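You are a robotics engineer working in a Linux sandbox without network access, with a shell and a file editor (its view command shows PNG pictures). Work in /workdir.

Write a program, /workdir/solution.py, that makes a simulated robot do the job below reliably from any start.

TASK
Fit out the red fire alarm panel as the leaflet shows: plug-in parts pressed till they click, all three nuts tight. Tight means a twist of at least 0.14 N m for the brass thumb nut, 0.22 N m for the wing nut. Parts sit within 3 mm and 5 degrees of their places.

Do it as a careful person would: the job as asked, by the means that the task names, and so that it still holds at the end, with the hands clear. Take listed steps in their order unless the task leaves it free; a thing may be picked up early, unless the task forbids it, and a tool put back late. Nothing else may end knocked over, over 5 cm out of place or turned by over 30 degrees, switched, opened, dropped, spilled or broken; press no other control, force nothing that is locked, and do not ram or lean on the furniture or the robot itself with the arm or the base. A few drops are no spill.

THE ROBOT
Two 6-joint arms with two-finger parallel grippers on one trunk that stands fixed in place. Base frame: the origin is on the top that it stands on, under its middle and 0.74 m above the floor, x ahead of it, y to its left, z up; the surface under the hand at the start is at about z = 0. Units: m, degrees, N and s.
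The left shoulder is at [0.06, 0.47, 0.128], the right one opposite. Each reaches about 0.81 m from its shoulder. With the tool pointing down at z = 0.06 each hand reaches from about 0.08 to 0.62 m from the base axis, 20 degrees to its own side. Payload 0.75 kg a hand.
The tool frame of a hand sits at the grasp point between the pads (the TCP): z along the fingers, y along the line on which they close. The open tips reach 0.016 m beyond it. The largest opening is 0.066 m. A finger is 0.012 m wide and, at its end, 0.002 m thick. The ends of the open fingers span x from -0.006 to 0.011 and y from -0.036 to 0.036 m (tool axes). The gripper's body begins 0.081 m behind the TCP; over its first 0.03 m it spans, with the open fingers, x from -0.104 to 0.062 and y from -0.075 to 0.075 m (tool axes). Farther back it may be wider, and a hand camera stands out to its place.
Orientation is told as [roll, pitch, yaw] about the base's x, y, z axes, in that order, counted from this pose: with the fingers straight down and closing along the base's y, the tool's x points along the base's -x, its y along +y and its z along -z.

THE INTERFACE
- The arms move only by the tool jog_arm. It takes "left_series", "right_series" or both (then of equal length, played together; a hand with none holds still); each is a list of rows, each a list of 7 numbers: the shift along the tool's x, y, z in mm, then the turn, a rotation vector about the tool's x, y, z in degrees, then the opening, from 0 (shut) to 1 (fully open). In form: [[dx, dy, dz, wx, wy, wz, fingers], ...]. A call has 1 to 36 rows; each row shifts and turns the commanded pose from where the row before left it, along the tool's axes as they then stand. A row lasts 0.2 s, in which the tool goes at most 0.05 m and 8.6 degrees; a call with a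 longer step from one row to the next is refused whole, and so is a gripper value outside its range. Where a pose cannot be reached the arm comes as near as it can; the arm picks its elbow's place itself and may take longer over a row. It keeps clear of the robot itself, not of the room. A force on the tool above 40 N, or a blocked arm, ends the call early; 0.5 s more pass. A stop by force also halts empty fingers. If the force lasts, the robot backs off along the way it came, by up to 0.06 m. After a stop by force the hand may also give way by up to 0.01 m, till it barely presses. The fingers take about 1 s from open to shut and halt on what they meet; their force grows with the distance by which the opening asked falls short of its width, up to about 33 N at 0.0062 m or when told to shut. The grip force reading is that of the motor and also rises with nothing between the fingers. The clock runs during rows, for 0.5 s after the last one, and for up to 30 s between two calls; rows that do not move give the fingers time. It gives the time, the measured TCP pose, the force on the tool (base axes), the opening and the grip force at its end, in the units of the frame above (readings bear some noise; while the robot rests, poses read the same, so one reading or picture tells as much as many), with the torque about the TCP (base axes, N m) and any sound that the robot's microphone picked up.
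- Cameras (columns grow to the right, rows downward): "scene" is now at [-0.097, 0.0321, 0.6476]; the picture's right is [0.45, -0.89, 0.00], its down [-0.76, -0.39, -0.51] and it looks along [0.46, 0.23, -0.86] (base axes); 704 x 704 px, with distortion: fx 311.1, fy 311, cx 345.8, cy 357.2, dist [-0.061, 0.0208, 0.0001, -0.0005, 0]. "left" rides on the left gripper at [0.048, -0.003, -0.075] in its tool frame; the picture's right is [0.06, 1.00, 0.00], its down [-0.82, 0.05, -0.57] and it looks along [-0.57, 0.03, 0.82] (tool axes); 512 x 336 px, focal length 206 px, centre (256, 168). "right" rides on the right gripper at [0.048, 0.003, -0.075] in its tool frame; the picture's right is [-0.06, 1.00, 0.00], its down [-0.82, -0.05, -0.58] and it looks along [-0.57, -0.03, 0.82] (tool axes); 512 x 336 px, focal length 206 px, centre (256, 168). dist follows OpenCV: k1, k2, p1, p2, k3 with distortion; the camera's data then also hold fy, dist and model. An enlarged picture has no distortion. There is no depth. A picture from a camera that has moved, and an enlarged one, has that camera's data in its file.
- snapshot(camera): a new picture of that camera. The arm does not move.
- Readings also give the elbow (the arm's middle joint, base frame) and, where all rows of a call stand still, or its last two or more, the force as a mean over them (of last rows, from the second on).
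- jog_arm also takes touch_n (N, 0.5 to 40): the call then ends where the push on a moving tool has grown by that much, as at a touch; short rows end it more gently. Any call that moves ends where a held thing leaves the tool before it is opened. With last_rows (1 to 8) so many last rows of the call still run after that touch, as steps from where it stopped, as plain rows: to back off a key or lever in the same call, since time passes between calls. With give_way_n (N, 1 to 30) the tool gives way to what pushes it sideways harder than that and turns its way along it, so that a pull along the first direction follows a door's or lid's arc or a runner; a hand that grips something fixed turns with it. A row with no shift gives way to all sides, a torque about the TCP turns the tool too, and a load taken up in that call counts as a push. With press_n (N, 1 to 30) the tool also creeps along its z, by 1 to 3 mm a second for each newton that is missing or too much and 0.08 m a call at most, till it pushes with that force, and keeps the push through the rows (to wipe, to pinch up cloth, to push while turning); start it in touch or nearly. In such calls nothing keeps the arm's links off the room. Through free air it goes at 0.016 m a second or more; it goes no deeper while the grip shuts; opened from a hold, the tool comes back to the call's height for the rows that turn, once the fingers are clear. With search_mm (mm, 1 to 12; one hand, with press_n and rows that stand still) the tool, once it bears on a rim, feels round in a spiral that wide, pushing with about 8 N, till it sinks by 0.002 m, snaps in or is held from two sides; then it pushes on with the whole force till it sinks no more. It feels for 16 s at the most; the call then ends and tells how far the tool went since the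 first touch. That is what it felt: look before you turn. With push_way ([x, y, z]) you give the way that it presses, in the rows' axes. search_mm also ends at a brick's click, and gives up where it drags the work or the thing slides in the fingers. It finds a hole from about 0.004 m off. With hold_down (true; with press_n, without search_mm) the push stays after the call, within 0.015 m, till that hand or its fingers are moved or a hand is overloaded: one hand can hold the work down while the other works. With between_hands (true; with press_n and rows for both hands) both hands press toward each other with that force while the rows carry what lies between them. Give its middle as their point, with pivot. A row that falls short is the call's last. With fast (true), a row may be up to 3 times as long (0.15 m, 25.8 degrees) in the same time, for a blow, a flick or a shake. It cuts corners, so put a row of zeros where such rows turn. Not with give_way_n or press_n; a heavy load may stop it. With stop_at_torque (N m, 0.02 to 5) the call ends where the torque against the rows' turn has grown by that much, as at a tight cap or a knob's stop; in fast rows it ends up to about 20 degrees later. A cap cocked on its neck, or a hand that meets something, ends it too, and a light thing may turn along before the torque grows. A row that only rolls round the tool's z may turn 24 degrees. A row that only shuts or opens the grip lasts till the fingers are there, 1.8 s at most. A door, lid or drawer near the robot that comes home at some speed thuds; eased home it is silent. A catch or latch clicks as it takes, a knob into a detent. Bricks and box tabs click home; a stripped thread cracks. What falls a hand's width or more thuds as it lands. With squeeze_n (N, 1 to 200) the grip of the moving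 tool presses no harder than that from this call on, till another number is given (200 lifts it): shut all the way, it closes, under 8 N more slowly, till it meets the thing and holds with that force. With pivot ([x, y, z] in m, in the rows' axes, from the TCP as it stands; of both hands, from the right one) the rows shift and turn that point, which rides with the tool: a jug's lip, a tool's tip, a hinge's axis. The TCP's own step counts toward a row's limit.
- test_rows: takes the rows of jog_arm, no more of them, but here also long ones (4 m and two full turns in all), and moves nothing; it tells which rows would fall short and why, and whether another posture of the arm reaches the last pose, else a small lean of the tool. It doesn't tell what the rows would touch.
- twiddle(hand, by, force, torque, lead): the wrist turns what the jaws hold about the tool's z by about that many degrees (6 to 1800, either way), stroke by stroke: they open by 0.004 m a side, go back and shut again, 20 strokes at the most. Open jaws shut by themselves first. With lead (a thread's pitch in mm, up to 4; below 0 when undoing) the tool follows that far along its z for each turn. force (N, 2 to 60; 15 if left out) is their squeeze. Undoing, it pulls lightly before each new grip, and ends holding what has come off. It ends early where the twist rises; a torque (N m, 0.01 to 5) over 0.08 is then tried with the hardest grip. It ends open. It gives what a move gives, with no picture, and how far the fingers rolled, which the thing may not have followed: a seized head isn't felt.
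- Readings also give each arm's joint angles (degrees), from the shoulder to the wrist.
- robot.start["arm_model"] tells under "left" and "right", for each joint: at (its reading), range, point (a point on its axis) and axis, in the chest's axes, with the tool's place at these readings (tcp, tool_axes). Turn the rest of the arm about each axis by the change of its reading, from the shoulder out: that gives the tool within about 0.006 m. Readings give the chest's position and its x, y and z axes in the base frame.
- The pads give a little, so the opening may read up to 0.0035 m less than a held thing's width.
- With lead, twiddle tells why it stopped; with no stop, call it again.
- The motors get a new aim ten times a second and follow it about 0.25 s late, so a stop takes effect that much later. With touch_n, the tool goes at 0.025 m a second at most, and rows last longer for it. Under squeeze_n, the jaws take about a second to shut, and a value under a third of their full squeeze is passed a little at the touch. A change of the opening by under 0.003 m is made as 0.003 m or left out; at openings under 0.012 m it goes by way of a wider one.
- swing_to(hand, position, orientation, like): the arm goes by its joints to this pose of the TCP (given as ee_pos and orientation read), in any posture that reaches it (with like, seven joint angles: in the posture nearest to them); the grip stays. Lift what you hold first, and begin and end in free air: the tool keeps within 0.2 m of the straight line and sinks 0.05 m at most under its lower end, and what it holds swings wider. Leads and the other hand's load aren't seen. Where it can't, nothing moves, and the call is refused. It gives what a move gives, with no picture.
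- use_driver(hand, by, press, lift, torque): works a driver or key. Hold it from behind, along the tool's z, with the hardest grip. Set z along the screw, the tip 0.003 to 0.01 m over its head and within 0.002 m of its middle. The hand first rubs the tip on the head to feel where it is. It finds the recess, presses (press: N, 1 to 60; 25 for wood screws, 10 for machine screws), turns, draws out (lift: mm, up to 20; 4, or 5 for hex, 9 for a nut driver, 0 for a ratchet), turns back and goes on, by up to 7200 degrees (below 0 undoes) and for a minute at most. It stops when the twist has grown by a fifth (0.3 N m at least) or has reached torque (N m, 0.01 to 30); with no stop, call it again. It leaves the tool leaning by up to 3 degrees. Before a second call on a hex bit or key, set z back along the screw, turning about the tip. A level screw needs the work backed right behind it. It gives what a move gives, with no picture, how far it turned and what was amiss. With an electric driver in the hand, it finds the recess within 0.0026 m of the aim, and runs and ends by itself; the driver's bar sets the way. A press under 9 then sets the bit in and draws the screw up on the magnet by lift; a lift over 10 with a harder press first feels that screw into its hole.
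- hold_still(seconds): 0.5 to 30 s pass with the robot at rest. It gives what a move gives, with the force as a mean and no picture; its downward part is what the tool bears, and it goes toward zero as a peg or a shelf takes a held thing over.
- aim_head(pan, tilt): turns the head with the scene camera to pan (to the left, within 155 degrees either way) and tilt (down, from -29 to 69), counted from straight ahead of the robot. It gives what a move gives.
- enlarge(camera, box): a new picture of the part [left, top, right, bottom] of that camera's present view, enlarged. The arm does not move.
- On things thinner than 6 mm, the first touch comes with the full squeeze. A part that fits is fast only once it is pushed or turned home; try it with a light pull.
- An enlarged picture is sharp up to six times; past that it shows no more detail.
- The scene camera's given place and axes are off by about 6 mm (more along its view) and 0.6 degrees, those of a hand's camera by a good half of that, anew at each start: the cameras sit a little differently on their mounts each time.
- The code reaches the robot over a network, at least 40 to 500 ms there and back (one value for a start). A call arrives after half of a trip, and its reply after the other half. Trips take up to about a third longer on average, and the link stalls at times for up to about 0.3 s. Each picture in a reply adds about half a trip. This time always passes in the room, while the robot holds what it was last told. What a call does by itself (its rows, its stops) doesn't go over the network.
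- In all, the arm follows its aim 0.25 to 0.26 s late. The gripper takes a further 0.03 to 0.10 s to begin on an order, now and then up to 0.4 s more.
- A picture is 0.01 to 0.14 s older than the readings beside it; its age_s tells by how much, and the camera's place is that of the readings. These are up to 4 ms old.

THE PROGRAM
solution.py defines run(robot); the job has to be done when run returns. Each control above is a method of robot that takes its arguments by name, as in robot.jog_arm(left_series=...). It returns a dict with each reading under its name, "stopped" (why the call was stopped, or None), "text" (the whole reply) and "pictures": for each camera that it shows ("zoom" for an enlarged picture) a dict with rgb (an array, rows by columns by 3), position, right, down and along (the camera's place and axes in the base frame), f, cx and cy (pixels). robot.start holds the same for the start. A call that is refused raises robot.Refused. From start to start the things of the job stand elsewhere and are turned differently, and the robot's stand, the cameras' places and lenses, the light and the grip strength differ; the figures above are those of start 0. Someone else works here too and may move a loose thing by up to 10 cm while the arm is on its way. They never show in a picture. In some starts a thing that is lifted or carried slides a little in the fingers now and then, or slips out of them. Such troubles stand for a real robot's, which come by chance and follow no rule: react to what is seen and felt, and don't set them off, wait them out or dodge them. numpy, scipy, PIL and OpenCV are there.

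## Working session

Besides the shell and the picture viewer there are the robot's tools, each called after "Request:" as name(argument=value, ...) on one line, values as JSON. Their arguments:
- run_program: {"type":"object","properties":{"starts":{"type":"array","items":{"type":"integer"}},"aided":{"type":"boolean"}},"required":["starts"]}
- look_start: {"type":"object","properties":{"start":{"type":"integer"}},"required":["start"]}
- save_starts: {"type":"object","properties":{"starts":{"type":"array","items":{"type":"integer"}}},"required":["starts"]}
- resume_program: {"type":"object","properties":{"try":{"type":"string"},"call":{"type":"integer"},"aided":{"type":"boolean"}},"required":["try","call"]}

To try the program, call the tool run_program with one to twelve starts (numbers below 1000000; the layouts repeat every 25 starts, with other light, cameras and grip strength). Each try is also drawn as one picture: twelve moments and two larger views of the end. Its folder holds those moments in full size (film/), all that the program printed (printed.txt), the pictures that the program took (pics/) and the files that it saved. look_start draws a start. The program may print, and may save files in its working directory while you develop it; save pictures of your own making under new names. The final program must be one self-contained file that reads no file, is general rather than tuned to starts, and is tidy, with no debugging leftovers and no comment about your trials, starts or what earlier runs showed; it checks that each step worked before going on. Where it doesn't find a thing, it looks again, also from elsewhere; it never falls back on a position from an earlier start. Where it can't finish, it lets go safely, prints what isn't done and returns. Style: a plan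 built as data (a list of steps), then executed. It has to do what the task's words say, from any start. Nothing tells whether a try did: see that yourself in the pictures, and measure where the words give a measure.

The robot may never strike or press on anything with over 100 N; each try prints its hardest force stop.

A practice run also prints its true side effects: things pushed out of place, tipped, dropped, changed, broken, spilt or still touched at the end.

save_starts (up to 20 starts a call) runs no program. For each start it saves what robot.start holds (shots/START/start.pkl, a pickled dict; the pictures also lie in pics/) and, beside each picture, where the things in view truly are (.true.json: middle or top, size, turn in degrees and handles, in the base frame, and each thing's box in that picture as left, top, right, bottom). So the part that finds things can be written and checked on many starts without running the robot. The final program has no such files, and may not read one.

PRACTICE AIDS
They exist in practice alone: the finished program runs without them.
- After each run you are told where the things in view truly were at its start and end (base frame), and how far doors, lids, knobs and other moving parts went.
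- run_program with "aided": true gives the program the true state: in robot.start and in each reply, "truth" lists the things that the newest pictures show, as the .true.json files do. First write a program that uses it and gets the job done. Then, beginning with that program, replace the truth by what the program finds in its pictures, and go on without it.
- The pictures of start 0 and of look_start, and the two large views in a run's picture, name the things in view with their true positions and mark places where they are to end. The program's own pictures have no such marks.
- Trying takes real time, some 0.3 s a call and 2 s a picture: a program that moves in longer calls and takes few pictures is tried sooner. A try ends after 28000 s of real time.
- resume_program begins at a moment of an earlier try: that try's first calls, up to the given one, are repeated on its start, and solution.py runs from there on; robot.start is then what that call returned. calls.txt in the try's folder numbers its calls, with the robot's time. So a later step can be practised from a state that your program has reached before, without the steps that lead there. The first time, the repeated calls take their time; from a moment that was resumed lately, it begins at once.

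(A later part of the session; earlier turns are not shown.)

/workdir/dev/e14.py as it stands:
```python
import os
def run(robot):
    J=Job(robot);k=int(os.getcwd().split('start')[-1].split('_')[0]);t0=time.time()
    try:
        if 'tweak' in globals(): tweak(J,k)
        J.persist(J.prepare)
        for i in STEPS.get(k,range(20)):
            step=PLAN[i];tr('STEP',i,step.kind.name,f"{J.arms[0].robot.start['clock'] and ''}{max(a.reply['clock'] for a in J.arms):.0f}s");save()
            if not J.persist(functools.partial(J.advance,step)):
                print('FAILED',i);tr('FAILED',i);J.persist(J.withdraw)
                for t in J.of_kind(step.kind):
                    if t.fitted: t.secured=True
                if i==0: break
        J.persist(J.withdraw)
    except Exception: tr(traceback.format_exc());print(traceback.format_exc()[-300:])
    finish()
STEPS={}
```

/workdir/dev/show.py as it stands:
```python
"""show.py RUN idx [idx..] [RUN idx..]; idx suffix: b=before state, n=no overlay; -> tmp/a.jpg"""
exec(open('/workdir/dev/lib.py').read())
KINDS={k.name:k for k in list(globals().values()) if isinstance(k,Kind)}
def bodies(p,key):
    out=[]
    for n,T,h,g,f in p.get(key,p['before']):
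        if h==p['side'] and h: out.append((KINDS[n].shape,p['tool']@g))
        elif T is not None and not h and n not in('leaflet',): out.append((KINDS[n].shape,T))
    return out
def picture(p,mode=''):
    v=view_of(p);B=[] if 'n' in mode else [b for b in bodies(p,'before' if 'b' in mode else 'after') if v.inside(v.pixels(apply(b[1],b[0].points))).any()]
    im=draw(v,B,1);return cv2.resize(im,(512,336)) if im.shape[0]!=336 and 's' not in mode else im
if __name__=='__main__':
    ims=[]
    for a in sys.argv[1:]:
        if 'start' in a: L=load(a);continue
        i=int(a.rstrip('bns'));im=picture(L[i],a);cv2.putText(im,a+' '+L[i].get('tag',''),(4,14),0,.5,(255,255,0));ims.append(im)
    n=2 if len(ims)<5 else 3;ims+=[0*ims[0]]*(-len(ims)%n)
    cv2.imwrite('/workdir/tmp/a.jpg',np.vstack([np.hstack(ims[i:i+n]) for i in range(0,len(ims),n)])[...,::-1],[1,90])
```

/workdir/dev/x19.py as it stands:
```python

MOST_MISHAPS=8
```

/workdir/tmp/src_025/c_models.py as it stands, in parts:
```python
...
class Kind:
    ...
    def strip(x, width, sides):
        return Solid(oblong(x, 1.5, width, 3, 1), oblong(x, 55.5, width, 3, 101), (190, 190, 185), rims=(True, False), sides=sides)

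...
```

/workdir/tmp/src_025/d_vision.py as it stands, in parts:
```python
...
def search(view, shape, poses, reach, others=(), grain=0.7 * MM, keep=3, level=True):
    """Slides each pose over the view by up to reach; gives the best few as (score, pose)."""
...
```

```bash
cd /workdir && awk '/^STEP 4/{f=1} /^STEP 5/{f=0} f' runs/025_start83/trace.txt | grep -v "swing" | cut -c1-170 | tail -95; python3 dev/show.py 025_start83 104 105 106 107n 110 112
```

```text
 * push_home
   797s l n=3 d=[ 1.2  0.6 -7.5] err=[-1.2  2.2 -1.8  0.3 -0.  -0.2] F=[-8.8  8.2 -2. ]   
  panel #107 [(0.7, 655)] [-0.   0.1  0.1  0.  -0.  -0. ]
  seated #107 [0.62] [-0.6  1.1  2.6] 0.7 lean [0.2]
   grip 0 -> 0.0 22.5 moved [-0.  -0.6  0.3 -0.1 -0.  -0.1] 
   801s l n=3 d=[ 0.5 -0.9 -8.9] err=[ 0.3 -0.8  1.1 -0.2 -0.   0.1] F=[ 1.  -1.2  5.2]   
   802s l n=1 d=[-0.2  0.7 -2.6] err=[ 0.1 -0.1 -0.1 -0.1 -0.1  0.2] F=[ 1.6 -2.5  5.8]   
   803s l n=1 d=[-0.2 -0.  -2.6] err=[-0.1 -0.2 -0.1 -0.  -0.1  0.1] F=[ 0.1 -2.8  6.1]   
   804s l n=1 d=[-0.1  0.2 -2.6] err=[-0.2 -0.  -0.1 -0.1 -0.   0. ] F=[ 0.7 -2.7  6.2]   
   805s l n=1 d=[ 0.1  0.1 -1.4] err=[-0.2  0.1 -0.1 -0.  -0.   0.1] F=[ 1.9 -1.8  6.7]   
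   806s l n=1 d=[-0.2  0.5 -3.4] err=[-0.2  0.5 -0.9  0.2  0.2 -0.1] F=[ 0.1 -1.4 10.8] push=2  
   807s l n=1 d=[-0.  -0.  -0.1] err=[-0.  -0.   2.4 -0.   0.  -0.1] F=[-1.1 -0.9 18.9] push=2  
   809s l n=1 d=[-0.1 -0.  -0.1] err=[-0.1 -0.   0.9 -0.  -0.  -0. ] F=[ 1.1 -1.6 23.7] push=7  
   810s l n=1 d=[-0.  -0.  -0.2] err=[-0.  -0.   0.8 -0.1  0.1 -0. ] F=[ 1.6 -3.3 34.1] push=12  
   !! stopped in row 3 (left hand): the force on the tool passed its limit at 40 N (the readings are from after the stop); the commanded pose is now the measured one [] [
   811s l n=1 d=[0.2 0.  0.6] err=[ 0.2  0.   1.6  0.  -0.2 -0.2] F=[ 2.5 -4.7 37.2] push=14 stopped in row 3 (left hand): the force on the tool passed its limit at 40 N 
TROUBLE the left arm was stopped: stopped in row 3 (left hand): the force on the tool passed its limit at 40 N (the readings are from after the stop); the commanded pose 
   813s l n=1 d=[-0.1 -0.2  0.2] err=[-0.1 -0.2  0.2  0.  -0.   0.1] F=[-0.8  0.2 -0.4]   
   815s l n=5 d=[-0.8  0.5 39.2] err=[-0.8  0.5 -0.8  0.   0.1 -0.4] F=[ 0.3 -1.1 -9.7]   
TROUBLE the blue plug did not click #107 [0.62]
 * recover
   grip 7 -> 5.9 0.0 moved [ 0.3 -0.2  0.8  0.1 -0.2 -0.1] 
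   817s l n=1 d=[-0.3  0.4  0. ] err=[-0.3  0.4  0.   0.1 -0.1  0. ] F=[-0.1  1.3 -3.2]   
   819s l n=5 d=[-1.1  0.6 29.4] err=[-1.1  0.6 -0.6  0.1  0.2  0.1] F=[-0.7 -0.4 -9.4]   
 * push_home
   820s l n=3 d=[  1.5  -1.  -46.6] err=[-0.6  0.7 -0.3 -0.1 -0.   0.1] F=[ 0.6 -1.9  5.8]   
  panel #108 [(0.7, 660)] [-0.3 -0.3 -0.1 -0.   0.  -0. ]
  seated #108 [0.64] [-0.4  1.   2.5] -0.2 lean [0.5]
   grip 0 -> 0.0 22.8 moved [ 0.5  0.7  0.7  0.4 -0.   0. ] 
   825s l n=3 d=[  0.4  -2.2 -12.4] err=[-0.1 -0.4  0.2  0.1 -0.1  0. ] F=[ 2.7 -1.6  5.9]   
   826s l n=1 d=[ 0.3  0.3 -1.7] err=[ 0.1 -0.1  0.8 -0.2  0.1 -0.1] F=[ 0.7 -2.3  6.5]   
   827s l n=1 d=[ 0.4  0.2 -2.5] err=[ 0.5  0.  -0.  -0.1 -0.1 -0.1] F=[-0.5 -2.2  7.6]   
   828s l n=1 d=[ 0.1  0.1 -1.8] err=[ 0.6  0.1  0.7  0.  -0.  -0.1] F=[ 2.5 -1.5  5.8]   
   828s l n=1 d=[-0.3  0.2 -1.6] err=[ 0.3  0.3  0.6 -0.1 -0.  -0.1] F=[ 3.3 -0.4  6. ]   
   830s l n=1 d=[-1.3  0.6 -3.5] err=[-1.3  0.6 -1.   0.1  0.2  0.3] F=[0.6 0.9 7.4] push=2  
   831s l n=1 d=[-0.  -0.  -0.2] err=[-0.  -0.   2.3 -0.   0.  -0. ] F=[ 2.2 -1.6 19.3] push=2  
   832s l n=1 d=[-0.  -0.1 -0.1] err=[-0.  -0.1  0.9  0.1 -0.2  0. ] F=[ 1.2  1.  24.3] push=7  
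   834s l n=1 d=[-0.1 -0.  -0.1] err=[-0.1 -0.   0.9 -0.  -0.  -0. ] F=[ 4.4 -1.9 33. ] push=12  
   !! stopped in row 3 (left hand): the force on the tool passed its limit at 41 N (the readings are from after the stop); the commanded pose is now the measured one [] [
   835s l n=1 d=[1.4 1.  0.6] err=[ 1.4  1.   1.6 -0.2 -0.2 -0.1] F=[ 3.6 -3.4 37.8] push=15 stopped in row 3 (left hand): the force on the tool passed its limit at 41 N 
TROUBLE the left arm was stopped: stopped in row 3 (left hand): the force on the tool passed its limit at 41 N (the readings are from after the stop); the commanded pose 
   837s l n=1 d=[-0.3 -0.2  0.2] err=[-0.3 -0.2  0.2 -0.   0.1 -0. ] F=[ 0.6 -0.3 -2.7]   
   839s l n=5 d=[-0.2  0.7 38.1] err=[-0.2  0.7 -1.9  0.2  0.2  0.1] F=[-0.1 -1.  -8.9]   
TROUBLE the blue plug did not click #108 [0.64]
 * recover
   grip 7 -> 5.9 0.1 moved [ 0.7 -0.1  1.1 -0.1 -0.3 -0.1] 
   841s l n=1 d=[ 0.2 -0.5  0.2] err=[ 0.2 -0.5  0.2 -0.2 -0.1 -0. ] F=[-2.4  1.5 -1.2]   
   843s l n=5 d=[-0.7  0.6 28.7] err=[-0.7  0.6 -1.3  0.3  0.3  0.1] F=[ 0.6  1.  -9.4]   
 * push_home
TROUBLE the blue plug is stuck in its socket #108 [0.64]
 * recover
   844s l n=1 d=[-0.1 -0.2  0.2] err=[-0.1 -0.2  0.2  0.  -0.   0. ] F=[ 1.3 -2.4 -2.1]   
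   846s l n=5 d=[-0.2  0.6 28.6] err=[-0.2  0.6 -1.4  0.4  0.2  0.1] F=[ 1.1  0.4 -8.5]   
 route blue plug l seat  cost 2.3 w=13 cpu 76
 * examine
   849s l n=12 d=[ 42.8  18.4 -68.8] err=[ 0.8 -2.   0.8 -0.1 -0.2 -0. ] F=[ 0.8 -1.6  6.3]   
  sight #110 [0.65, 0.64, 0.64, 0.58] [ 0.6 -1.5 -2.3 -0.1  0.   0.6] at [281.5 249.7  28.8] low 18.3
   marks [ 35.  23.  -3. -15.] [ 41.  23.  -2. -17.] 
 route blue plug l seat  cost 2.3 w=13 cpu 77
 * pick
   854s l n=12 d=[-42.1 -23.2   3.5] err=[ 0.5 -0.1  0.6  0.1  0.  -0. ] F=[10.5 -8.9 -1.3]   
  sight #111 [0.7, 0.69, 0.7, 0.69] [-0.2  0.4 -0.   0.1 -0.1 -0.9] at [281.3 250.1  28.8] low 18.3
   marks [ 41.  23.  -2. -17.] [ 46.  32.  -2. -13.] 
   857s l n=4 d=[ -0.3   0.6 -24.5] err=[ 1.  -0.7  0.4 -0.2 -0.1 -0.2] F=[ 1.  -0.8  6.7]   
  sight #112 [0.58, 0.58, 0.58, 0.61] [ 0.1 -0.   0.1  0.   0.  -0. ] at [281.4 250.1  28.8] low 18.3
   859s l n=1 d=[-1.2  1.4 -5.7] err=[-0.3  0.7  1.3 -0.1 -0.1 -0.1] F=[2.  0.4 5.7]   
   860s l n=1 d=[ 0.4 -0.3 -5.9] err=[ 0.   0.4  1.1 -0.2 -0.1 -0.1] F=[ 1.7 -0.9  6.5]   
   861s l n=1 d=[-0.  -0.1 -3.8] err=[-0.   0.3  0.3 -0.2 -0.1 -0.1] F=[ 2.  -1.1  5.4]   
   grip 0 -> 11.9 29.3 moved [ 0.1  0.2 -0.2  0.1  0.   0. ] 
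   HEARD [('heard', 'pop')] 863.8
   864s l n=5 d=[-1.7  0.4 38.7] err=[-1.7  0.4 -1.3  0.4  0.   0.3] F=[ 2.2  0.1 -9.3]   ['pop']
  held #113 [0.69] [ 0.4 -0.  -0.4  0.1 -0.  -0.2] o=11.9
 route blue plug l seat  cost 0.9 w=13 cpu 77
 * insert
   866s l n=2 d=[ 1.  -0.9 -9.5] err=[-0.5 -0.3 -0.2 -0.  -0.2  0.4] F=[ 0.8 -1.9  6. ]   
  held #114 [0.67] [-0.4  0.2  1.  -0.3  0.4  0.5] o=11.9
   marks [ 46.  32.  -2. -13.] [49. 39. -1. -9.] 
  panel #114 [(0.71, 629)] [ 0.1  0.1 -0.2  0.   0.   0. ]
   868s l n=3 d=[  0.8  -0.2 -13.1] err=[ 0.2 -1.   0.7 -0.1 -0.2 -0.1] F=[ 0.4 -1.5  5.5]   
  held #115 [0.63] [ 0.2 -0.1 -0.3  0.2  0.1 -0.3] o=11.9
  panel #115 [(0.67, 963)] [ 0.1 -0.1  0.1 -0.  -0.  -0. ]
   870s l n=1 d=[ 0.1  0.3 -2.2] err=[ 0.2 -0.6  0.3  0.   0.   0.3] F=[ 0.  -2.5  6.1]   
   871s l n=1 d=[-0.   0.3 -2.2] err=[ 0.2 -0.3  0.3  0.1  0.2  0.3] F=[ 1.1 -2.6  5.5]   
   872s l n=1 d=[-0.3  0.3 -2.3] err=[-0.1 -0.1  0.2 -0.  -0.2 -0.1] F=[ 1.2 -1.1  6.3]   
   872s l n=1 d=[-0.3  0.3 -1.3] err=[-0.4  0.2  1.2 -0.2 -0.1 -0.1] F=[ 1.  -2.2  6.5]   
   873s l n=1 d=[-0.  -0.  -1.3] err=[-0.4  0.1  0.7 -0.   0.1 -0.2] F=[-0.4 -0.2  5.3]   
   874s l n=1 d=[-0.2  0.1 -3.2] err=[-0.2  0.1 -0.7 -0.1 -0.1  0.1] F=[ 1.  -2.9  6.4] push=2  
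   876s l n=1 d=[ 0.4  0.1 -2.4] err=[ 0.4  0.1  0.1 -0.1 -0.1 -0.1] F=[ 1.8 -3.5  7.6] push=2  
   HEARD [('heard', 'snap')] 876.9
   877s l n=1 d=[ 0.1  0.3 -1.2] err=[ 0.1  0.3  1.3 -0.2 -0.1 -0. ] F=[ 2.2 -4.2 16.3] push=2  ['snap']
  entered h -0.3 tilt 1
  let go [-0.   0.5 -0.3 -0.5 -0.3 -0.2]
   878s l n=1 d=[0.1 0.1 0.3] err=[ 0.1  0.1  0.3 -0.1 -0.  -0.1] F=[ 7.8 -7.9  2. ]   
   grip 20 -> 19.8 0.0 moved [-0.5 -0.  -0.2 -0.   0.2 -0. ] 
   881s l n=5 d=[-1.   0.9 38.8] err=[-1.   0.9 -1.2  0.1  0.1 -0.4] F=[ 0.8 -0.3 -9.1]   
```

View /workdir/tmp/a.jpg

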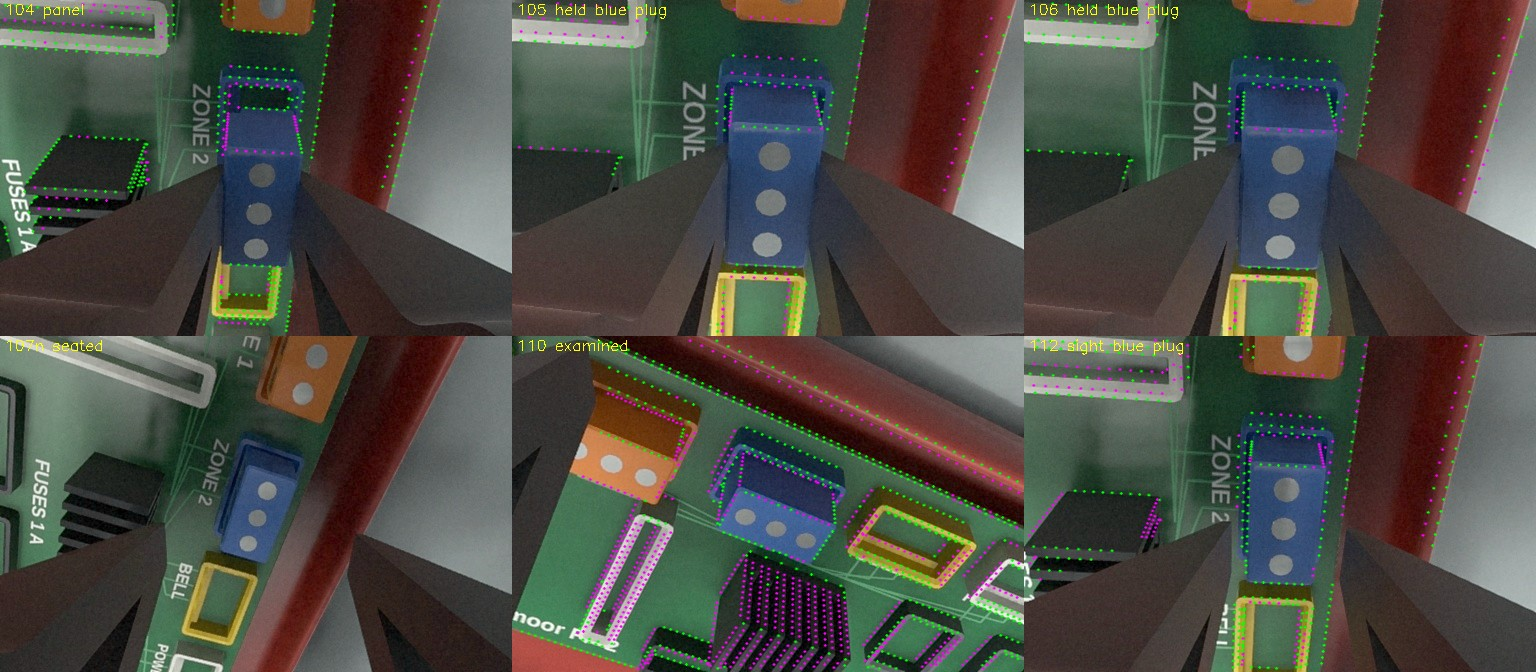

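```bash
cd /workdir && awk '/^STEP 4/{f=1} /^STEP 5/{f=0} f' runs/025_start83/trace.txt | grep -v "swing" | cut -c1-170 | grep -B32 -m1 "push_home"; cat src/f_arm.py
```

```text
   768s l n=1 d=[-0.4  0.2 -6.6] err=[ 0.3  0.3  0.4 -0.  -0.   0.1] F=[ 3.8 -3.8  5.2]   
   769s l n=1 d=[ 0.1 -0.2 -7. ] err=[ 0.4  0.1 -0.  -0.  -0.   0. ] F=[ 3.  -4.5  5.7]   
   770s l n=1 d=[ 0.  -0.1 -3.1] err=[ 0.3 -0.   0.2 -0.  -0.   0. ] F=[ 2.5 -3.9  5. ]   
   grip 0 -> 11.9 28.8 moved [-0.3 -0.4 -1.3 -0.  -0.  -0. ] 
   773s l n=5 d=[-0.9  1.5 37.7] err=[-0.9  1.5 -2.3  0.2  0.1 -0.1] F=[-0.7  1.2 -8. ]   
  held #102 [0.74] [-0.   0.1  0.6 -0.2  0.  -0.1] o=11.9
 route blue plug l seat  cost 0.9 w=13 cpu 74
 * insert
   776s l n=12 d=[-39.5 264.8   2.6] err=[ 1.6 -0.6 -2.  -0.1 -0.1  0. ] F=[  8.8 -10.2  -1.1]   
  held #103 [0.69] [-0.1  0.   0.5  0.1  0.4  0.3] o=11.9
   marks [ 26.  11.  -4. -19.] [ 35.  23.  -3. -15.] 
  panel #103 [(0.69, 622)] [ 0.8  0.9 -0.1 -0.   0.3  0.2]
   779s l n=3 d=[ -0.8   0.7 -12.3] err=[-0.2 -0.5  0.7 -0.2 -0.2 -0. ] F=[ 1.3 -2.   6.5]   
  held #104 [0.63] [ 0.  -0.1  0.   0.1  0.1 -0.1] o=11.9
  panel #104 [(0.61, 977)] [-0.1  0.1 -0.4 -0.1  0.2  0.1]
   781s l n=1 d=[ 0.7 -0.  -1.9] err=[ 0.4 -0.7  0.6 -0.  -0.3  0. ] F=[-0.2 -1.5  5.4]   
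   782s l n=1 d=[-0.4  0.4 -2.6] err=[-0.  -0.3 -0.1 -0.1  0.3 -0. ] F=[ 0.  -1.2  4.9]   
   782s l n=1 d=[ 0.5  0.3 -2.7] err=[ 0.5  0.  -0.2  0.2  0.1 -0. ] F=[ 2.5 -0.9  5.7]   
   783s l n=1 d=[-0.4 -0.1 -3. ] err=[ 0.  -0.1 -0.5 -0.1 -0.1 -0. ] F=[ 1.6 -0.4  6.8]   
   784s l n=1 d=[-0.6  0.3 -3.6] err=[-0.6  0.3 -1.1 -0.2 -0.2 -0. ] F=[ 2.9 -2.8  6.6] push=2  
   786s l n=1 d=[ 0.1 -0.  -1.8] err=[ 0.1 -0.   0.7 -0.2 -0.1 -0. ] F=[ 2.3 -2.8 13.9] push=2  
   787s l n=1 d=[ 0.3 -0.2 -0.1] err=[ 0.3 -0.2  2.4 -0.1 -0.1  0. ] F=[ 1.6 -1.9 17.6] push=2  
  held #105 [0.66] [-0.1 -0.1 -0.2  0.2 -0.5 -0.3] o=11.9
  entered h 0.6 tilt 1
   788s l n=1 d=[-0.2  0.1 -0.9] err=[-0.2  0.1  0.1  0.  -0.1  0. ] F=[ 3.8 -4.3 24.2] push=7  
   790s l n=1 d=[ 0.1 -0.3 -0.4] err=[ 0.1 -0.3  0.6 -0.2 -0.1 -0. ] F=[ 5.5 -7.  31.6] push=12  
   791s l n=1 d=[-0.  -0.  -0.6] err=[-0.  -0.   0.4 -0.1 -0.1  0. ] F=[ 6.6 -6.6 35.6] push=15  
  held #106 [0.64] [ 0.9 -0.1 -1.8  0.3  1.3 -0. ] o=11.9
  let go [-0.2  0.3 -1.5  0.  -0.4  0.2]
   792s l n=1 d=[0.1 0.2 0.4] err=[ 0.1  0.2  0.4  0.  -0.1  0. ] F=[ 1.3  0.1 -1.5]   
   grip 20 -> 19.8 0.0 moved [ 0.2  0.1 -0.  -0.1  0.1 -0. ] 
   796s l n=5 d=[-1.2  1.7 38.1] err=[-0.7  1.8 -1.9  0.4  0.1  0.2] F=[  0.8   0.6 -10.4]   
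 * push_home
# ---------------------------------------------------------------------------
# The arms: soft joints with friction, whose readings are corrected by a calibration.
# ---------------------------------------------------------------------------

FULL_OPENING = 0.066
FRICTION = np.array([0.13, 0.49, 0.36, 0.14, 0.2, 0.15]) * DEG    # a moving joint trails its aim by this,
FRICTION_BY_SAG = np.array([0, 0.455, 0, 0, 0, 0])                # by this share of its sag
GIVE = np.array([0.4, 0.42, 0.27, 0.7, 0.8, 3.5]) * DEG           # and by this for each N m of load
LEAST_TURN = np.array([0.02, 0.04, 0.03, 0.05, 0.05, 0.12]) * DEG
COST_OF_TURNING_BACK = np.array([0.3, 8, 1.5, 0.5, 0.5, 0.1])
ROW_LIMITS = np.array([0.0495, 8.5 * DEG])
MOST_ROWS = 36
HARDEST_PUSH = 37.0


class Trouble(Exception):
    """A step that did not work out."""


def zoom_box(pixel, half_height, width, height):
    """The part of a picture round a pixel, of the picture's own shape."""
    half = np.array([width / height, 1]) * np.clip(half_height, height / 12, height / 2)
    middle = np.clip(pixel, half, np.array([width, height]) - half)
    return [float(v) for v in (*(middle - half), *(middle + half))]


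class Arm:
    ERRORS = np.r_[[5 * MM] * 3, [0.4 * DEG] * 2, [1 * DEG] * 3, [3 * DEG] * 3, [3.5 * MM] * 3, [0.35 * DEG] * 3]

    def __init__(self, robot, side):
        start = robot.start
        self.robot, self.side = robot, side
        self.given_shoulder = pose(np.add(start["chest position"], start["arm_model"][side]["point"][1]))
        self.lens = start["pictures"][side]
        self.bias, self.strain, self.pressure, self.clicked, self.shunned = np.zeros(6), 0.0, 0.0, False, []
        self.take(start)
        self.given_mount = inverse(self.read) @ camera_pose(self.lens)
        self.set_errors(np.zeros(len(self.ERRORS)))
        self.aim, self.aim_known, self.jaws = self.read, False, self.opening

    def set_errors(self, errors):
        """Shift and lean of the shoulder, zeros of the joints, shift and turn of the camera's mount."""
        self.errors = errors
        self.shoulder = nudged(self.given_shoulder, np.r_[errors[:5], 0])
        self.zeros = errors[5:11]
        self.mount = nudged(self.given_mount, errors[11:])

    def camera(self, reading):
        return tool_pose(self.shoulder, reading + self.zeros) @ self.mount

    def error_rates(self, reading, point):
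        """The step that each error gives to a thing at this point which is fixed to the camera."""
        q = reading + self.zeros
        tool = tool_pose(self.shoulder, q)
        joints = joint_rates(self.shoulder, q)
        joints[:3] += np.cross(joints[3:].T, point - tool[:3, 3]).T
        mount = lever(point - (tool @ self.mount)[:3, 3]) @ np.kron(np.eye(2), tool[:3, :3])
        return np.c_[lever(point - self.shoulder[:3, 3])[:, :5], joints, mount]

    @property
    def joints(self):
        return self.reading + self.zeros

    @property
    def twist(self):
        """The torque with which the wrist turns the tool about its own z."""
        return -float(self.torque @ self.read[:3, 2])

    @property
    def tool(self):
        return tool_pose(self.shoulder, self.joints)

    def take(self, reply):
        axes = Rotation.from_euler("xyz", reply[self.side + "_orientation"], degrees=True).as_matrix() @ TOOL_DOWN
        self.set_read(pose(reply[self.side + "_ee_pos"], axes))
        self.opening = reply[self.side + "_opening"]
        self.force = np.array(reply.get(self.side + "_mean force", reply[self.side + "_force"]))
        self.torque = np.array(reply[self.side + "_ft_torque"])
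        self.reply, self.lens_to_read = self.listen(reply), None

    def listen(self, reply):
        """Notes a part's snapping home, and its popping out again."""
        for sound in re.findall("snap|click|pop", " ".join(str(value) for key, value in reply.items() if "hear" in key)):
            self.clicked = sound != "pop"
        return reply

    def set_read(self, T):
        self.read, self.reading = T, joint_angles(self.given_shoulder, T)

    @staticmethod
    def sag(q):
        """How far above a joint its aim lies when friction plays no part."""
        upper_arm, forearm, hand = np.sin([q[1] + 0.2, q[1] + q[2], q[1] + q[2] + q[4]])
        return np.array([0, -0.51 - 1.08 * upper_arm - 0.19 * forearm - 0.14 * hand, -0.41 * forearm, 0, 0, 0]) * DEG

    def friction(self, q):
        return FRICTION + FRICTION_BY_SAG * np.abs(self.sag(q))

    def slack(self):
        return joint_angles(self.given_shoulder, self.aim) - self.reading - self.sag(self.reading) - self.bias - self.strain

    def lose_aim(self):
        """After a call that has moved the commanded pose by itself."""
        self.aim, self.aim_known, self.strain, self.pressure = self.read, False, 0.0, 0.0

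    def swing(self, q):
        """Goes to joints that are near by, after which the commanded pose is known exactly."""
        aim = tool_pose(self.given_shoulder, q - self.zeros + self.sag(q))
        angles = Rotation.from_matrix(aim[:3, :3] @ TOOL_DOWN).as_euler("xyz", degrees=True)
        like = np.insert(q * ((-1, 1, 1, -1, 1, -1) if self.side == "left" else 1) / DEG, 2, 0)
        try:
            self.take(self.robot.swing_to(hand=self.side, position=aim[:3, 3].tolist(), orientation=angles.tolist(),
                                          like=like.tolist()))
        except self.robot.Refused:
            return
        self.aim, self.aim_known, self.bias, self.strain, self.pressure = aim, True, np.zeros(6), 0.0, 0.0
        if self.reply["stopped"]:
            self.lose_aim()

    def send(self, rows, **options):
        self.take(self.robot.jog_arm(**{self.side + "_series": rows}, **options))
        if self.reply["stopped"] or any("out of reach" in key for key in self.reply):
            self.lose_aim()
            return False
        return True

    def row(self, step=(0,) * 6):
        return [*map(float, step), float(np.clip(self.jaws / FULL_OPENING, 0, 1))]

    def holds(self, width, leeway=5):
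        return max(width - leeway, 1.5) < self.opening / MM < width + 3

    def grip(self, jaws, **options):
        self.jaws = jaws
        self.send([self.row()] * 2, **options)

    def follow(self, path, push=None, learn=True, rest=1, loose=False, **options):
        """Takes the joints through a list of angles, one to a row, making up for friction and sag.

        push lists a force for each row which the tool is to exert there; loose leaves no pull on the joints.
        Tells whether all rows ran."""
        if not self.aim_known:
            self.swing(self.joints)
        start, slack = self.reading, self.slack()
        here, aim, rows, travel = start, self.aim, [], np.zeros(6)
        for i, q in enumerate(path):
            step = q - self.zeros - here
            step = step * (np.abs(step) > LEAST_TURN)
            here, travel = here + step, np.where(step * travel < 0, 0, travel) + step
            slack = np.where(step != 0, np.sign(step) * self.friction(here), slack) * (not loose)
            strain = 0 if push is None else GIVE * (joint_rates(self.shoulder, q)[:3].T @ push[i])
            change = difference(tool_pose(self.given_shoulder, here + self.sag(here) + self.bias + slack + strain), aim)
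            count = max(1, math.ceil(max(np.linalg.norm(change.reshape(2, 3), axis=1) / ROW_LIMITS)))
            for _ in range(count):
                local = (change.reshape(2, 3) @ aim[:3, :3]) / count
                rows.append(self.row([*local[0] / MM, *local[1] / DEG]))
                aim = aim @ pose(local[0], rotation(local[1]))
        rows += [self.row()] * rest
        if not all(self.send(rows[i:i + MOST_ROWS], **options) for i in range(0, len(rows), MOST_ROWS)):
            return False
        self.aim, self.strain, self.pressure = aim, strain, 0.0 if push is None else -push[-1][2]
        if learn and push is None:
            slid = (np.abs(travel) > 0.7 * DEG) | ((self.reading - start) * np.sign(travel) > 0.1 * DEG)
            found, friction = self.slack(), self.friction(here)
            excess = np.where(slid, found - slack, found - np.clip(found, -friction, friction))
            self.bias = np.clip(self.bias + (0.6 if norm(change[:3]) < 6 * MM else 0.3) * excess, -DEG, DEG)
        return True

    def relax(self):
        """Takes the strain off the joints, so that the tool stays where it is when it lets go."""
        self.follow([self.joints], learn=False, loose=True)

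    def roll(self, angle, stride=23 * DEG, **options):
        """Turns the last joint alone; tells whether it went all the way."""
        count = min(math.ceil(abs(angle) / stride), MOST_ROWS)
        done = self.send([self.row((0, 0, 0, 0, 0, angle / count / DEG))] * count, **options)
        self.aim = self.aim @ turn(z=angle * done)
        return done

    def steer(self, goal, point=None):
        """The joints for a small move; those with much friction turn back only where the others can't do it."""
        tool, slack = self.tool, self.slack()
        frame = lever(np.zeros(3) if point is None else point - tool[:3, 3])
        frame = frame / np.array([0.2 * MM, 0.2 * MM, 0.7 * MM, 0.35 * DEG, 0.35 * DEG, 0.25 * DEG])[:, None]
        rates, miss = frame @ joint_rates(self.shoulder, self.joints), frame @ difference(goal, tool)
        choices = []
        for free in itertools.product((1,), (0, 1), (0, 1), (0, 1), (0, 1), (1,)):
            step = np.linalg.lstsq(rates * free, miss, rcond=1e-6)[0] * free
            choices.append((norm(rates @ step - miss) ** 2 + COST_OF_TURNING_BACK @ (step * slack < 0), step))
        return self.joints + min(choices, key=lambda c: c[0])[1]

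    def is_at(self, goal, within, point=None):
        """Whether the tool, or a point that rides with it, is so near sideways; in height and turn it may be farther."""
        miss = lever(np.zeros(3) if point is None else point - self.tool[:3, 3]) @ difference(goal, self.tool)
        return norm(miss[:2]) < within and abs(miss[2]) < 2 * within and norm(miss[3:]) < within * 1.6 * DEG / MM

    def go(self, path, **options):
        if not self.follow(path, **options):
            raise Trouble(f"the {self.side} arm was stopped: {self.reply['stopped']}")

    def settle(self, goal, within, point=None, tries=5, learn=True):
        for _ in range(tries):
            if self.is_at(goal, within, point):
                return True
            self.go([self.steer(goal, point)], rest=0, learn=learn)
        return self.is_at(goal, within, point)

    def lower(self, goal, hold, within, point=lambda: None, stride=2.5 * MM):
        """Sinks to a pose by steps that correct the miss sideways; waits at the height hold till that is small."""
        waits = stalls = 0
        while (left := self.tool[2, 3] - goal[2, 3]) > 0.7 * MM and stalls < 3:
            lined_up = waits > 5 or left < hold - 1.5 * MM or self.is_at(raised(goal, left), within, point())
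            height = max(left - stride, 0 if lined_up else min(hold, left))
            self.go([self.steer(raised(goal, height), point())], rest=0, learn=height > hold - 0.5 * MM)
            waits += height > left - 0.7 * MM
            stalls += height <= left - 0.7 * MM < self.tool[2, 3] - goal[2, 3] - 0.4 * MM

    def line(self, goal, start=None, stride=0.025):
        """The joints along a straight move of the tool that slows at its end."""
        start = self.tool if start is None else start
        step = difference(goal, start)
        length, left = max(norm(step[:3]), norm(step[3:]) * 0.2, 1e-6), [0.0]
        while left[-1] + min(stride, 2.5 * MM + 1.5 * left[-1]) < length:
            left.append(left[-1] + min(stride, 2.5 * MM + 1.5 * left[-1]))
        path = joint_angles(self.shoulder, np.array([nudged(start, step * (1 - d / length)) for d in left[::-1]]))
        if np.isnan(path).any():
            raise Trouble(f"out of the {self.side} arm's reach")
        return list(path)

    def slide(self, goal, stride=0.025, learn=True):
        self.go(self.line(goal, stride=stride), learn=learn)

    def press(self, force, depth=0.0):
        """Bears down with a force, and with that of an aim so much lower; gives how far the tool sank."""
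        start = self.tool
        forces = np.linspace(self.pressure, force, 2 + int(abs(force - self.pressure) / 6))[1:]
        self.go([joint_angles(self.shoulder, shift(z=-depth) @ start)] * len(forces), push=-np.outer(forces, UP), rest=2)
        return start[2, 3] - self.tool[2, 3]

    def touch_down(self, most):
        """Sinks till the tool meets something, by so much at the most."""
        while most > 0 and not self.clicked:
            sunk = self.press(2, 2.5 * MM)
            most = most - sunk if sunk > 0.6 * MM else 0

    def press_home(self):
        """Bears down ever harder till there is a click, the arm is near its limit or the tool slips on."""
        floor = self.tool[2, 3] - 5 * MM
        while not self.clicked and max(norm(self.force) + 1, self.pressure) < HARDEST_PUSH and self.tool[2, 3] > floor:
            self.press(self.pressure + np.clip(0.7 * (HARDEST_PUSH - norm(self.force)), 1, 5), MM)

    def feel_round(self):
        """Feels in a spiral for the hole that the held thing has missed."""
        self.send([self.row()] * 2, press_n=8, search_mm=3, push_way=(-self.read[2, :3]).tolist())
        self.swing(self.joints)

    def sweep(self, goal, start=None):
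        """The joints along a move in which they all turn evenly."""
        start = self.joints if start is None else start
        probes = [tool_pose(self.shoulder, start + t * (goal - start)) for t in np.linspace(0, 1, 7)]
        steps = np.array([difference(a, b) for a, b in zip(probes[1:], probes)]).reshape(-1, 2, 3)
        count = max(1, math.ceil(6 * (np.linalg.norm(steps, axis=2) / ROW_LIMITS).max() / 0.93))
        return [start + (goal - start) * (i + 1) / count for i in range(count)]

    def look(self, point=None, radius=None, screens=()):
        """A picture from the hand's camera: the whole view, or so far round a point."""
        if point is None:
            picture = self.listen(self.robot.snapshot(camera=self.side))["pictures"][self.side]
        else:
            wide = View(self.lens, self.camera(self.reading))
            box = zoom_box(wide.pixels(point), wide.f * radius / wide.depth(point), wide.width, wide.height)
            picture = self.listen(self.robot.enlarge(camera=self.side, box=box))["pictures"]["zoom"]
        lens = camera_pose(picture)
        if self.lens_to_read is None:
            self.lens_to_read = inverse(lens) @ self.read
        self.set_read(lens @ self.lens_to_read)
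        fingers = finger_screen(round(self.opening / MM))
        view = View(picture, self.camera(self.reading), [(fingers, self.tool), *screens])
        view.reading = self.reading
        return view
```

```bash
cd /workdir && ls runs/025_start75 runs/025_start75/film; python3 -c "
from PIL import Image;import glob
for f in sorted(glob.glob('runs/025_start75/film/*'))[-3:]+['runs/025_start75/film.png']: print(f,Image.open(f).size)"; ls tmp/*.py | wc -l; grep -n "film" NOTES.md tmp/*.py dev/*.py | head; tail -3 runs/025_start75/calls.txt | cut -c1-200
```

```text
runs/025_start75:
calls.txt
film
film.png
joints.pkl
log.pkl
pics
printed.txt
solution.py
trace.txt

runs/025_start75/film:
00_0s.png
01_45s.png
02_114s.png
03_202s.png
04_335s.png
05_516s.png
06_787s.png
07_973s.png
08_1201s.png
09_1479s.png
10_1922s.png
11_2275s.png
runs/025_start75/film/09_1479s.png (640, 400)
runs/025_start75/film/10_1922s.png (640, 400)
runs/025_start75/film/11_2275s.png (640, 400)
runs/025_start75/film.png (1280, 1000)
88
1548 2269.5 s jog_arm
1549 2274.2 s jog_arm
1550 2275.0 s swing_to
```

View /workdir/runs/025_start81/film.png

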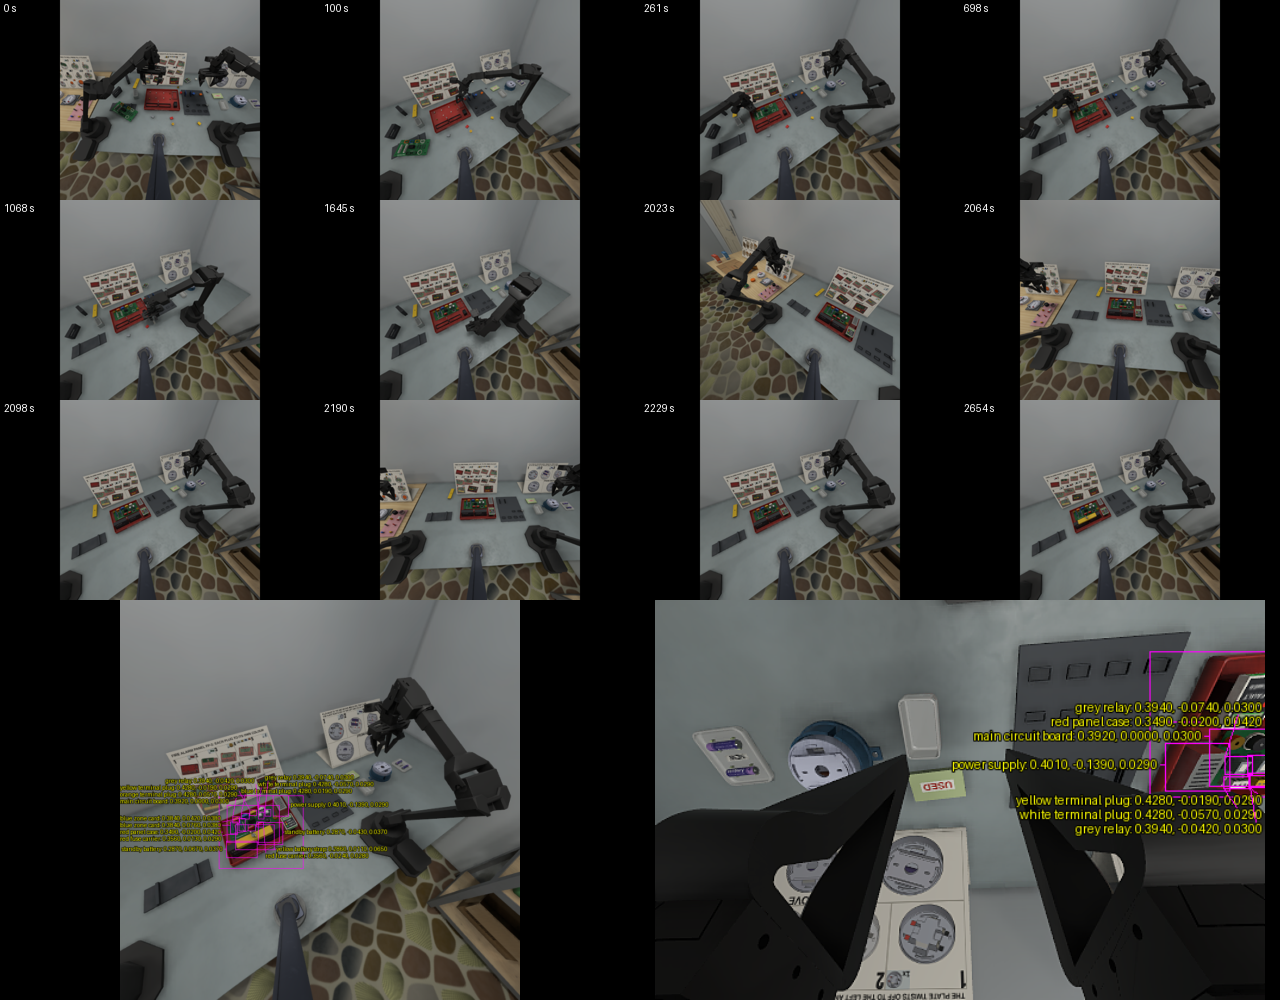

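```bash
cd /workdir && python3 - <<'EOF'
import glob,re
for f in sorted(glob.glob('runs/0[12]*_start*/trace.txt')):
    L=open(f).read().splitlines();step=None
    for i,l in enumerate(L):
        if l.startswith('STEP'): step=l
        if 'note_fall' in l:
            ctx=[x for x in L[max(0,i-40):i] if x.startswith(' *') and 'recover' not in x][-1:]
            pos=[re.search(r'\[\] \[([^\]]*)\]',x) for x in L[max(0,i-8):i] if '!!' in x]
            rest=[]
            for x in L[i+1:]:
                if x.startswith('STEP'): break
                if x.startswith(('TROUBLE','FAILED')): rest.append(x[8:48] if x[0]=='T' else 'FAILED')
            print(f[5:17],step[5:-9].strip(),ctx,pos[-1].group(1) if pos and pos[-1] else '', len(rest),'FAILED' if 'FAILED' in rest else 'ok')
EOF
cat src/i_survey.py | head -140
```

```text
017_start4/t 19 wing nu [' * insert'] 322.5 -48.1  75.8 3 FAILED
017_start5/t 2 thumb nu [' * survey'] 355.7 -99.5  66.5 3 FAILED
017_start6/t 19 wing nu [' * insert'] 301.  123.8  35.8 1 FAILED
018_start10/ 17 batter [' * insert'] 207.  173.4 109.2 6 FAILED
018_start2/t 19 wing nu [' * set_down'] 159.6  32.9  19.2 1 ok
018_start5/t 19 wing nu [' * pick']  148.7 -165.2   58.2 3 ok
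019_start1/t 14 display [' * insert']  326.2 -129.2   87.8 0 ok
019_start3/t 15 power supply [' * pick'] 130.2 292.4  80.2 0 ok
019_start5/t 2 thumb nu [' * pick']  296.2 -184.1   61.4 0 ok
020_start0/t 19 wing nu [' * pick']  0 ok
020_start5/t 18 stra [' * insert'] 429.4 -49.7  97.4 6 FAILED
021_start14/ 19 wing nut [' * insert'] 223.2  34.9 111.8 5 FAILED
021_start18/ 15 power supply [' * pick'] 314.9 200.7  80.7 0 ok
021_start20/ 16 battery [' * insert'] 267.  171.7  94.  0 ok
021_start20/ 19 wing nut [' * set_down']  406.5 -116.1   69.5 4 FAILED
021_start20/ 19 wing nut [' * insert'] 263.1 123.1  86.2 3 FAILED
021_start23/ 19 wing nut [' * pick']  245.4 -223.9   66.3 0 ok
024_start52/ 16 batter [' * insert'] 294.9 286.9 161.9 0 ok
024_start62/ 19 wing nu [' * pick']  583.9 -117.2   69.1 1 ok
024_start62/ 19 wing nu [' * pick']  0 ok
024_start65/ 16 batter [' * pick'] 468.6 362.6  94.2 0 ok
024_start65/ 19 wing nu [' * insert']  286.5 -196.5   74.2 0 ok
025_start75/ 18 strap [' * pick'] 495.4 306.2  60.3 0 ok
025_start83/ 17 battery [' * insert'] 149.4 167.9  98.4 0 ok
# ---------------------------------------------------------------------------
# Finding things: pictures are laid onto a map of the bench, on which colour and edges tell where to look closer.
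# ---------------------------------------------------------------------------

SUPPORTS, FACING_ROBOT = (MAT, REST, CASE, BOARD), (LEAFLET, NEIGHBOUR)
WORKPLACE_HALF_WIDTH = 0.57
ROBOT_BLOCKS = blocks(np.eye(4), spans([span(5, 0, 100, 100, 0, 15), span(-20, 0, 100, 66, 0, 250)]
                                       + [span(60, y, *size) for y in (-470, 470)
                                          for size in ((204, 130, 0, 12), (130, 204, 0, 12), (124, 124, 0, 100))]))


class Thing:
    """One thing on the bench. T is its pose, or None while that is not known.

    While a hand holds it, grasp is its pose in the tool's frame, and gripped that pose as it was planned."""

    def __init__(self, kind):
        self.kind, self.T = kind, None
        self.votes, self.examined, self.fitted, self.wound, self.secured = None, False, False, False, False
        self.holder, self.grasp, self.gripped, self.width, self.askew = None, None, None, 0, False
        self.last_seen, self.bound_for, self.misses, self.failures = None, None, [], 0

    def doubt(self):
        """It was not seen where it should be: it is looked at once more if it had been examined, else sought."""
        if not self.examined:
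            self.misses.append(self.middle)
            self.last_seen, self.T = self.T, None
        self.examined = False

    @property
    def shape(self):
        """A block's marks count once it is known which way up it is."""
        return self.kind.shape if self.kind.marked and self.votes is None else self.kind.close

    @property
    def middle(self):
        return apply(self.T, self.kind.middle)

    @property
    def body(self):
        return self.shape, self.T

    @property
    def blocks(self):
        return blocks(self.T, self.kind.hull)


def placed(things):
    return [thing for thing in things if thing.T is not None and not thing.holder]


def bodies_near(things, point, reach=0.07):
    return [t.body for t in placed(things) if norm(t.middle - point) < reach + norm(t.kind.size) / 2]


def ground_at(things, point):
    """The height of what a loose part at this spot would lie on."""
    levels = [0.0]
    for thing in placed(things):
        if thing.kind in SUPPORTS and (np.abs(apply(inverse(thing.T), point)[:2]) < thing.kind.hull[0, 3:5]).all():
            levels.append(thing.T[2, 3] + 2 * thing.kind.hull[0, 5])
    return max(levels)


class Survey:
    CELL, LEVEL, CORNER, CELLS = 1.5 * MM, 0.01, np.array([-0.02, -0.64]), (489, 1060)
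    GOOD, FAIR, SURE = 0.33, 0.42, 0.52

    def __init__(self, views, things):
        self.views, self.things = views, things
        self.points = self.point(np.moveaxis(np.indices(self.CELLS, np.float32), 0, -1))
        self.source, margin = np.full(self.CELLS, -1, np.int8), np.zeros(self.CELLS, np.float32)
        tones = np.zeros((*self.CELLS, 3), np.float32)
        for i, view in enumerate(views):
            pixels = view.pixels(self.points)
            inside = np.minimum(pixels, np.array([view.width, view.height]) - 1 - pixels).min(2)
            better = (inside > margin) & (view.depth(self.points) > 0.03) & ~view.behind(view.screens, pixels, 9)
            tones[better], margin[better], self.source[better] = view.sample(view.tones, pixels)[better], inside[better], i
        self.seen = cv2.erode((self.source >= 0).astype(np.uint8), np.ones((5, 5))) > 0
        self.edges = edge_maps(tones, 0.012 + views[0].grain)
        bare = self.seen & ~self.covered(placed(things)) & (np.abs(self.points[..., 0] - 0.3) < 0.25)
        self.bench = np.median(tones[bare if bare.any() else self.seen], axis=0)
        self.tints = self.tint(tones)

    def point(self, cells):
        flat = self.CORNER.astype(np.float32) + np.float32(self.CELL) * cells
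        return np.concatenate([flat, np.full_like(flat[..., :1], self.LEVEL)], -1)

    def tint(self, tones):
        return (tones - self.bench) @ np.array([[1 / 3, 1, 0], [1 / 3, -1, 1], [1 / 3, 0, -1]], np.float32)

    def paint(self, outlines, filled):
        """The cells onto which the cameras see these sets of points."""
        result = np.zeros(self.CELLS, bool)
        for i, view in enumerate(self.views):
            mask, eye = np.zeros(self.CELLS, np.uint8), view.T[:3, 3]
            for points in outlines:
                flat = eye + (points - eye) * ((eye[2] - self.LEVEL) / np.maximum(eye[2] - points[:, 2:], 0.05))
                cells = np.rint((flat[:, :2] - self.CORNER) / self.CELL).astype(np.int32)
                if filled:
                    cv2.fillConvexPoly(mask, cv2.convexHull(cells[:, ::-1]), 1)
                else:
                    mask[tuple(cells[((cells >= 0) & (cells < self.CELLS)).all(1)].T)] = 1
            result |= (self.source == i) & (mask if filled else cv2.dilate(mask, np.ones((4, 4)))).astype(bool)
        return result

    def covered(self, things):
        return self.paint(corners_of(np.vstack([ROBOT_BLOCKS, *(thing.blocks for thing in things)])), True)

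    def enclosure(self, free):
        """How far each cell is ringed, at the distance of a small part's outline, by edges."""
        sides = []
        for k, edges in enumerate(self.edges):
            way = np.array([math.cos(k * math.pi / 8), math.sin(k * math.pi / 8)])

            def stroke(start, end):
                ends = (tuple(int(round(v)) for v in 11 + at) for at in (start, end))
                return cv2.line(np.zeros((23, 23), np.uint8), *ends, 1)

            along = stroke(3 * way[::-1] * (1, -1), 3 * way[::-1] * (-1, 1))[8:15, 8:15].astype(np.float32)
            edges = cv2.filter2D(edges * free, -1, along / along.sum())
            sides.append([cv2.dilate(edges, stroke(4 * sign * way, 10.5 * sign * way), borderValue=0) for sign in (-1, 1)])
        rings = [(sum(four) - np.maximum.reduce(four)) / 3 for four in (sides[k] + sides[k + 4] for k in range(4))]
        return cv2.GaussianBlur(np.maximum.reduce(rings), (0, 0), 2)

    def oddness(self, free):
        """How much each cell differs from the bench, or from the flat thing, that lies beneath it."""
        zones, result = np.zeros(self.CELLS, np.int8), np.zeros(self.CELLS, np.float32)
        for i, thing in enumerate((t for t in placed(self.things) if t.kind in SUPPORTS), 1):
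            zones[self.paint(corners_of(thing.blocks[:1]), True)] = i
        for i in np.unique(zones[free]):
            plain = zone = free & (zones == i)
            for limit in (0.3, 0.12, 0.12):
                share = cv2.blur(plain.astype(np.float32), (45, 45))[..., None] + 1e-4
                change = np.linalg.norm(self.tints - cv2.blur(self.tints * plain[..., None], (45, 45)) / share, axis=2)
                plain = zone & (change < limit)
            result[zone] = (change ** 4 / (change ** 4 + 0.11 ** 4))[zone]
        return result

    @staticmethod
```

```bash
cd /workdir && grep -h "route wing nut" runs/025_*/trace.txt | awk '{print $4,$5,$(NF-2)}' | sort | uniq -c; rm -rf tmp/src_026 && cp -r src tmp/src_026 && cat src/*.py dev/trace.py dev/e14.py dev/x19.py > solution.py && python3 -c "import ast;ast.parse(open('solution.py').read())"
```

```text
     27 l seat w=15.0
      5 l seat w=35.5
      9 l station w=35.5
      9 r seat w=15.0
      1 r station w=13.0
      1 r station w=34.0
     36 r station w=35.5
      1 r station w=36.0
      1 r station w=38.0
```

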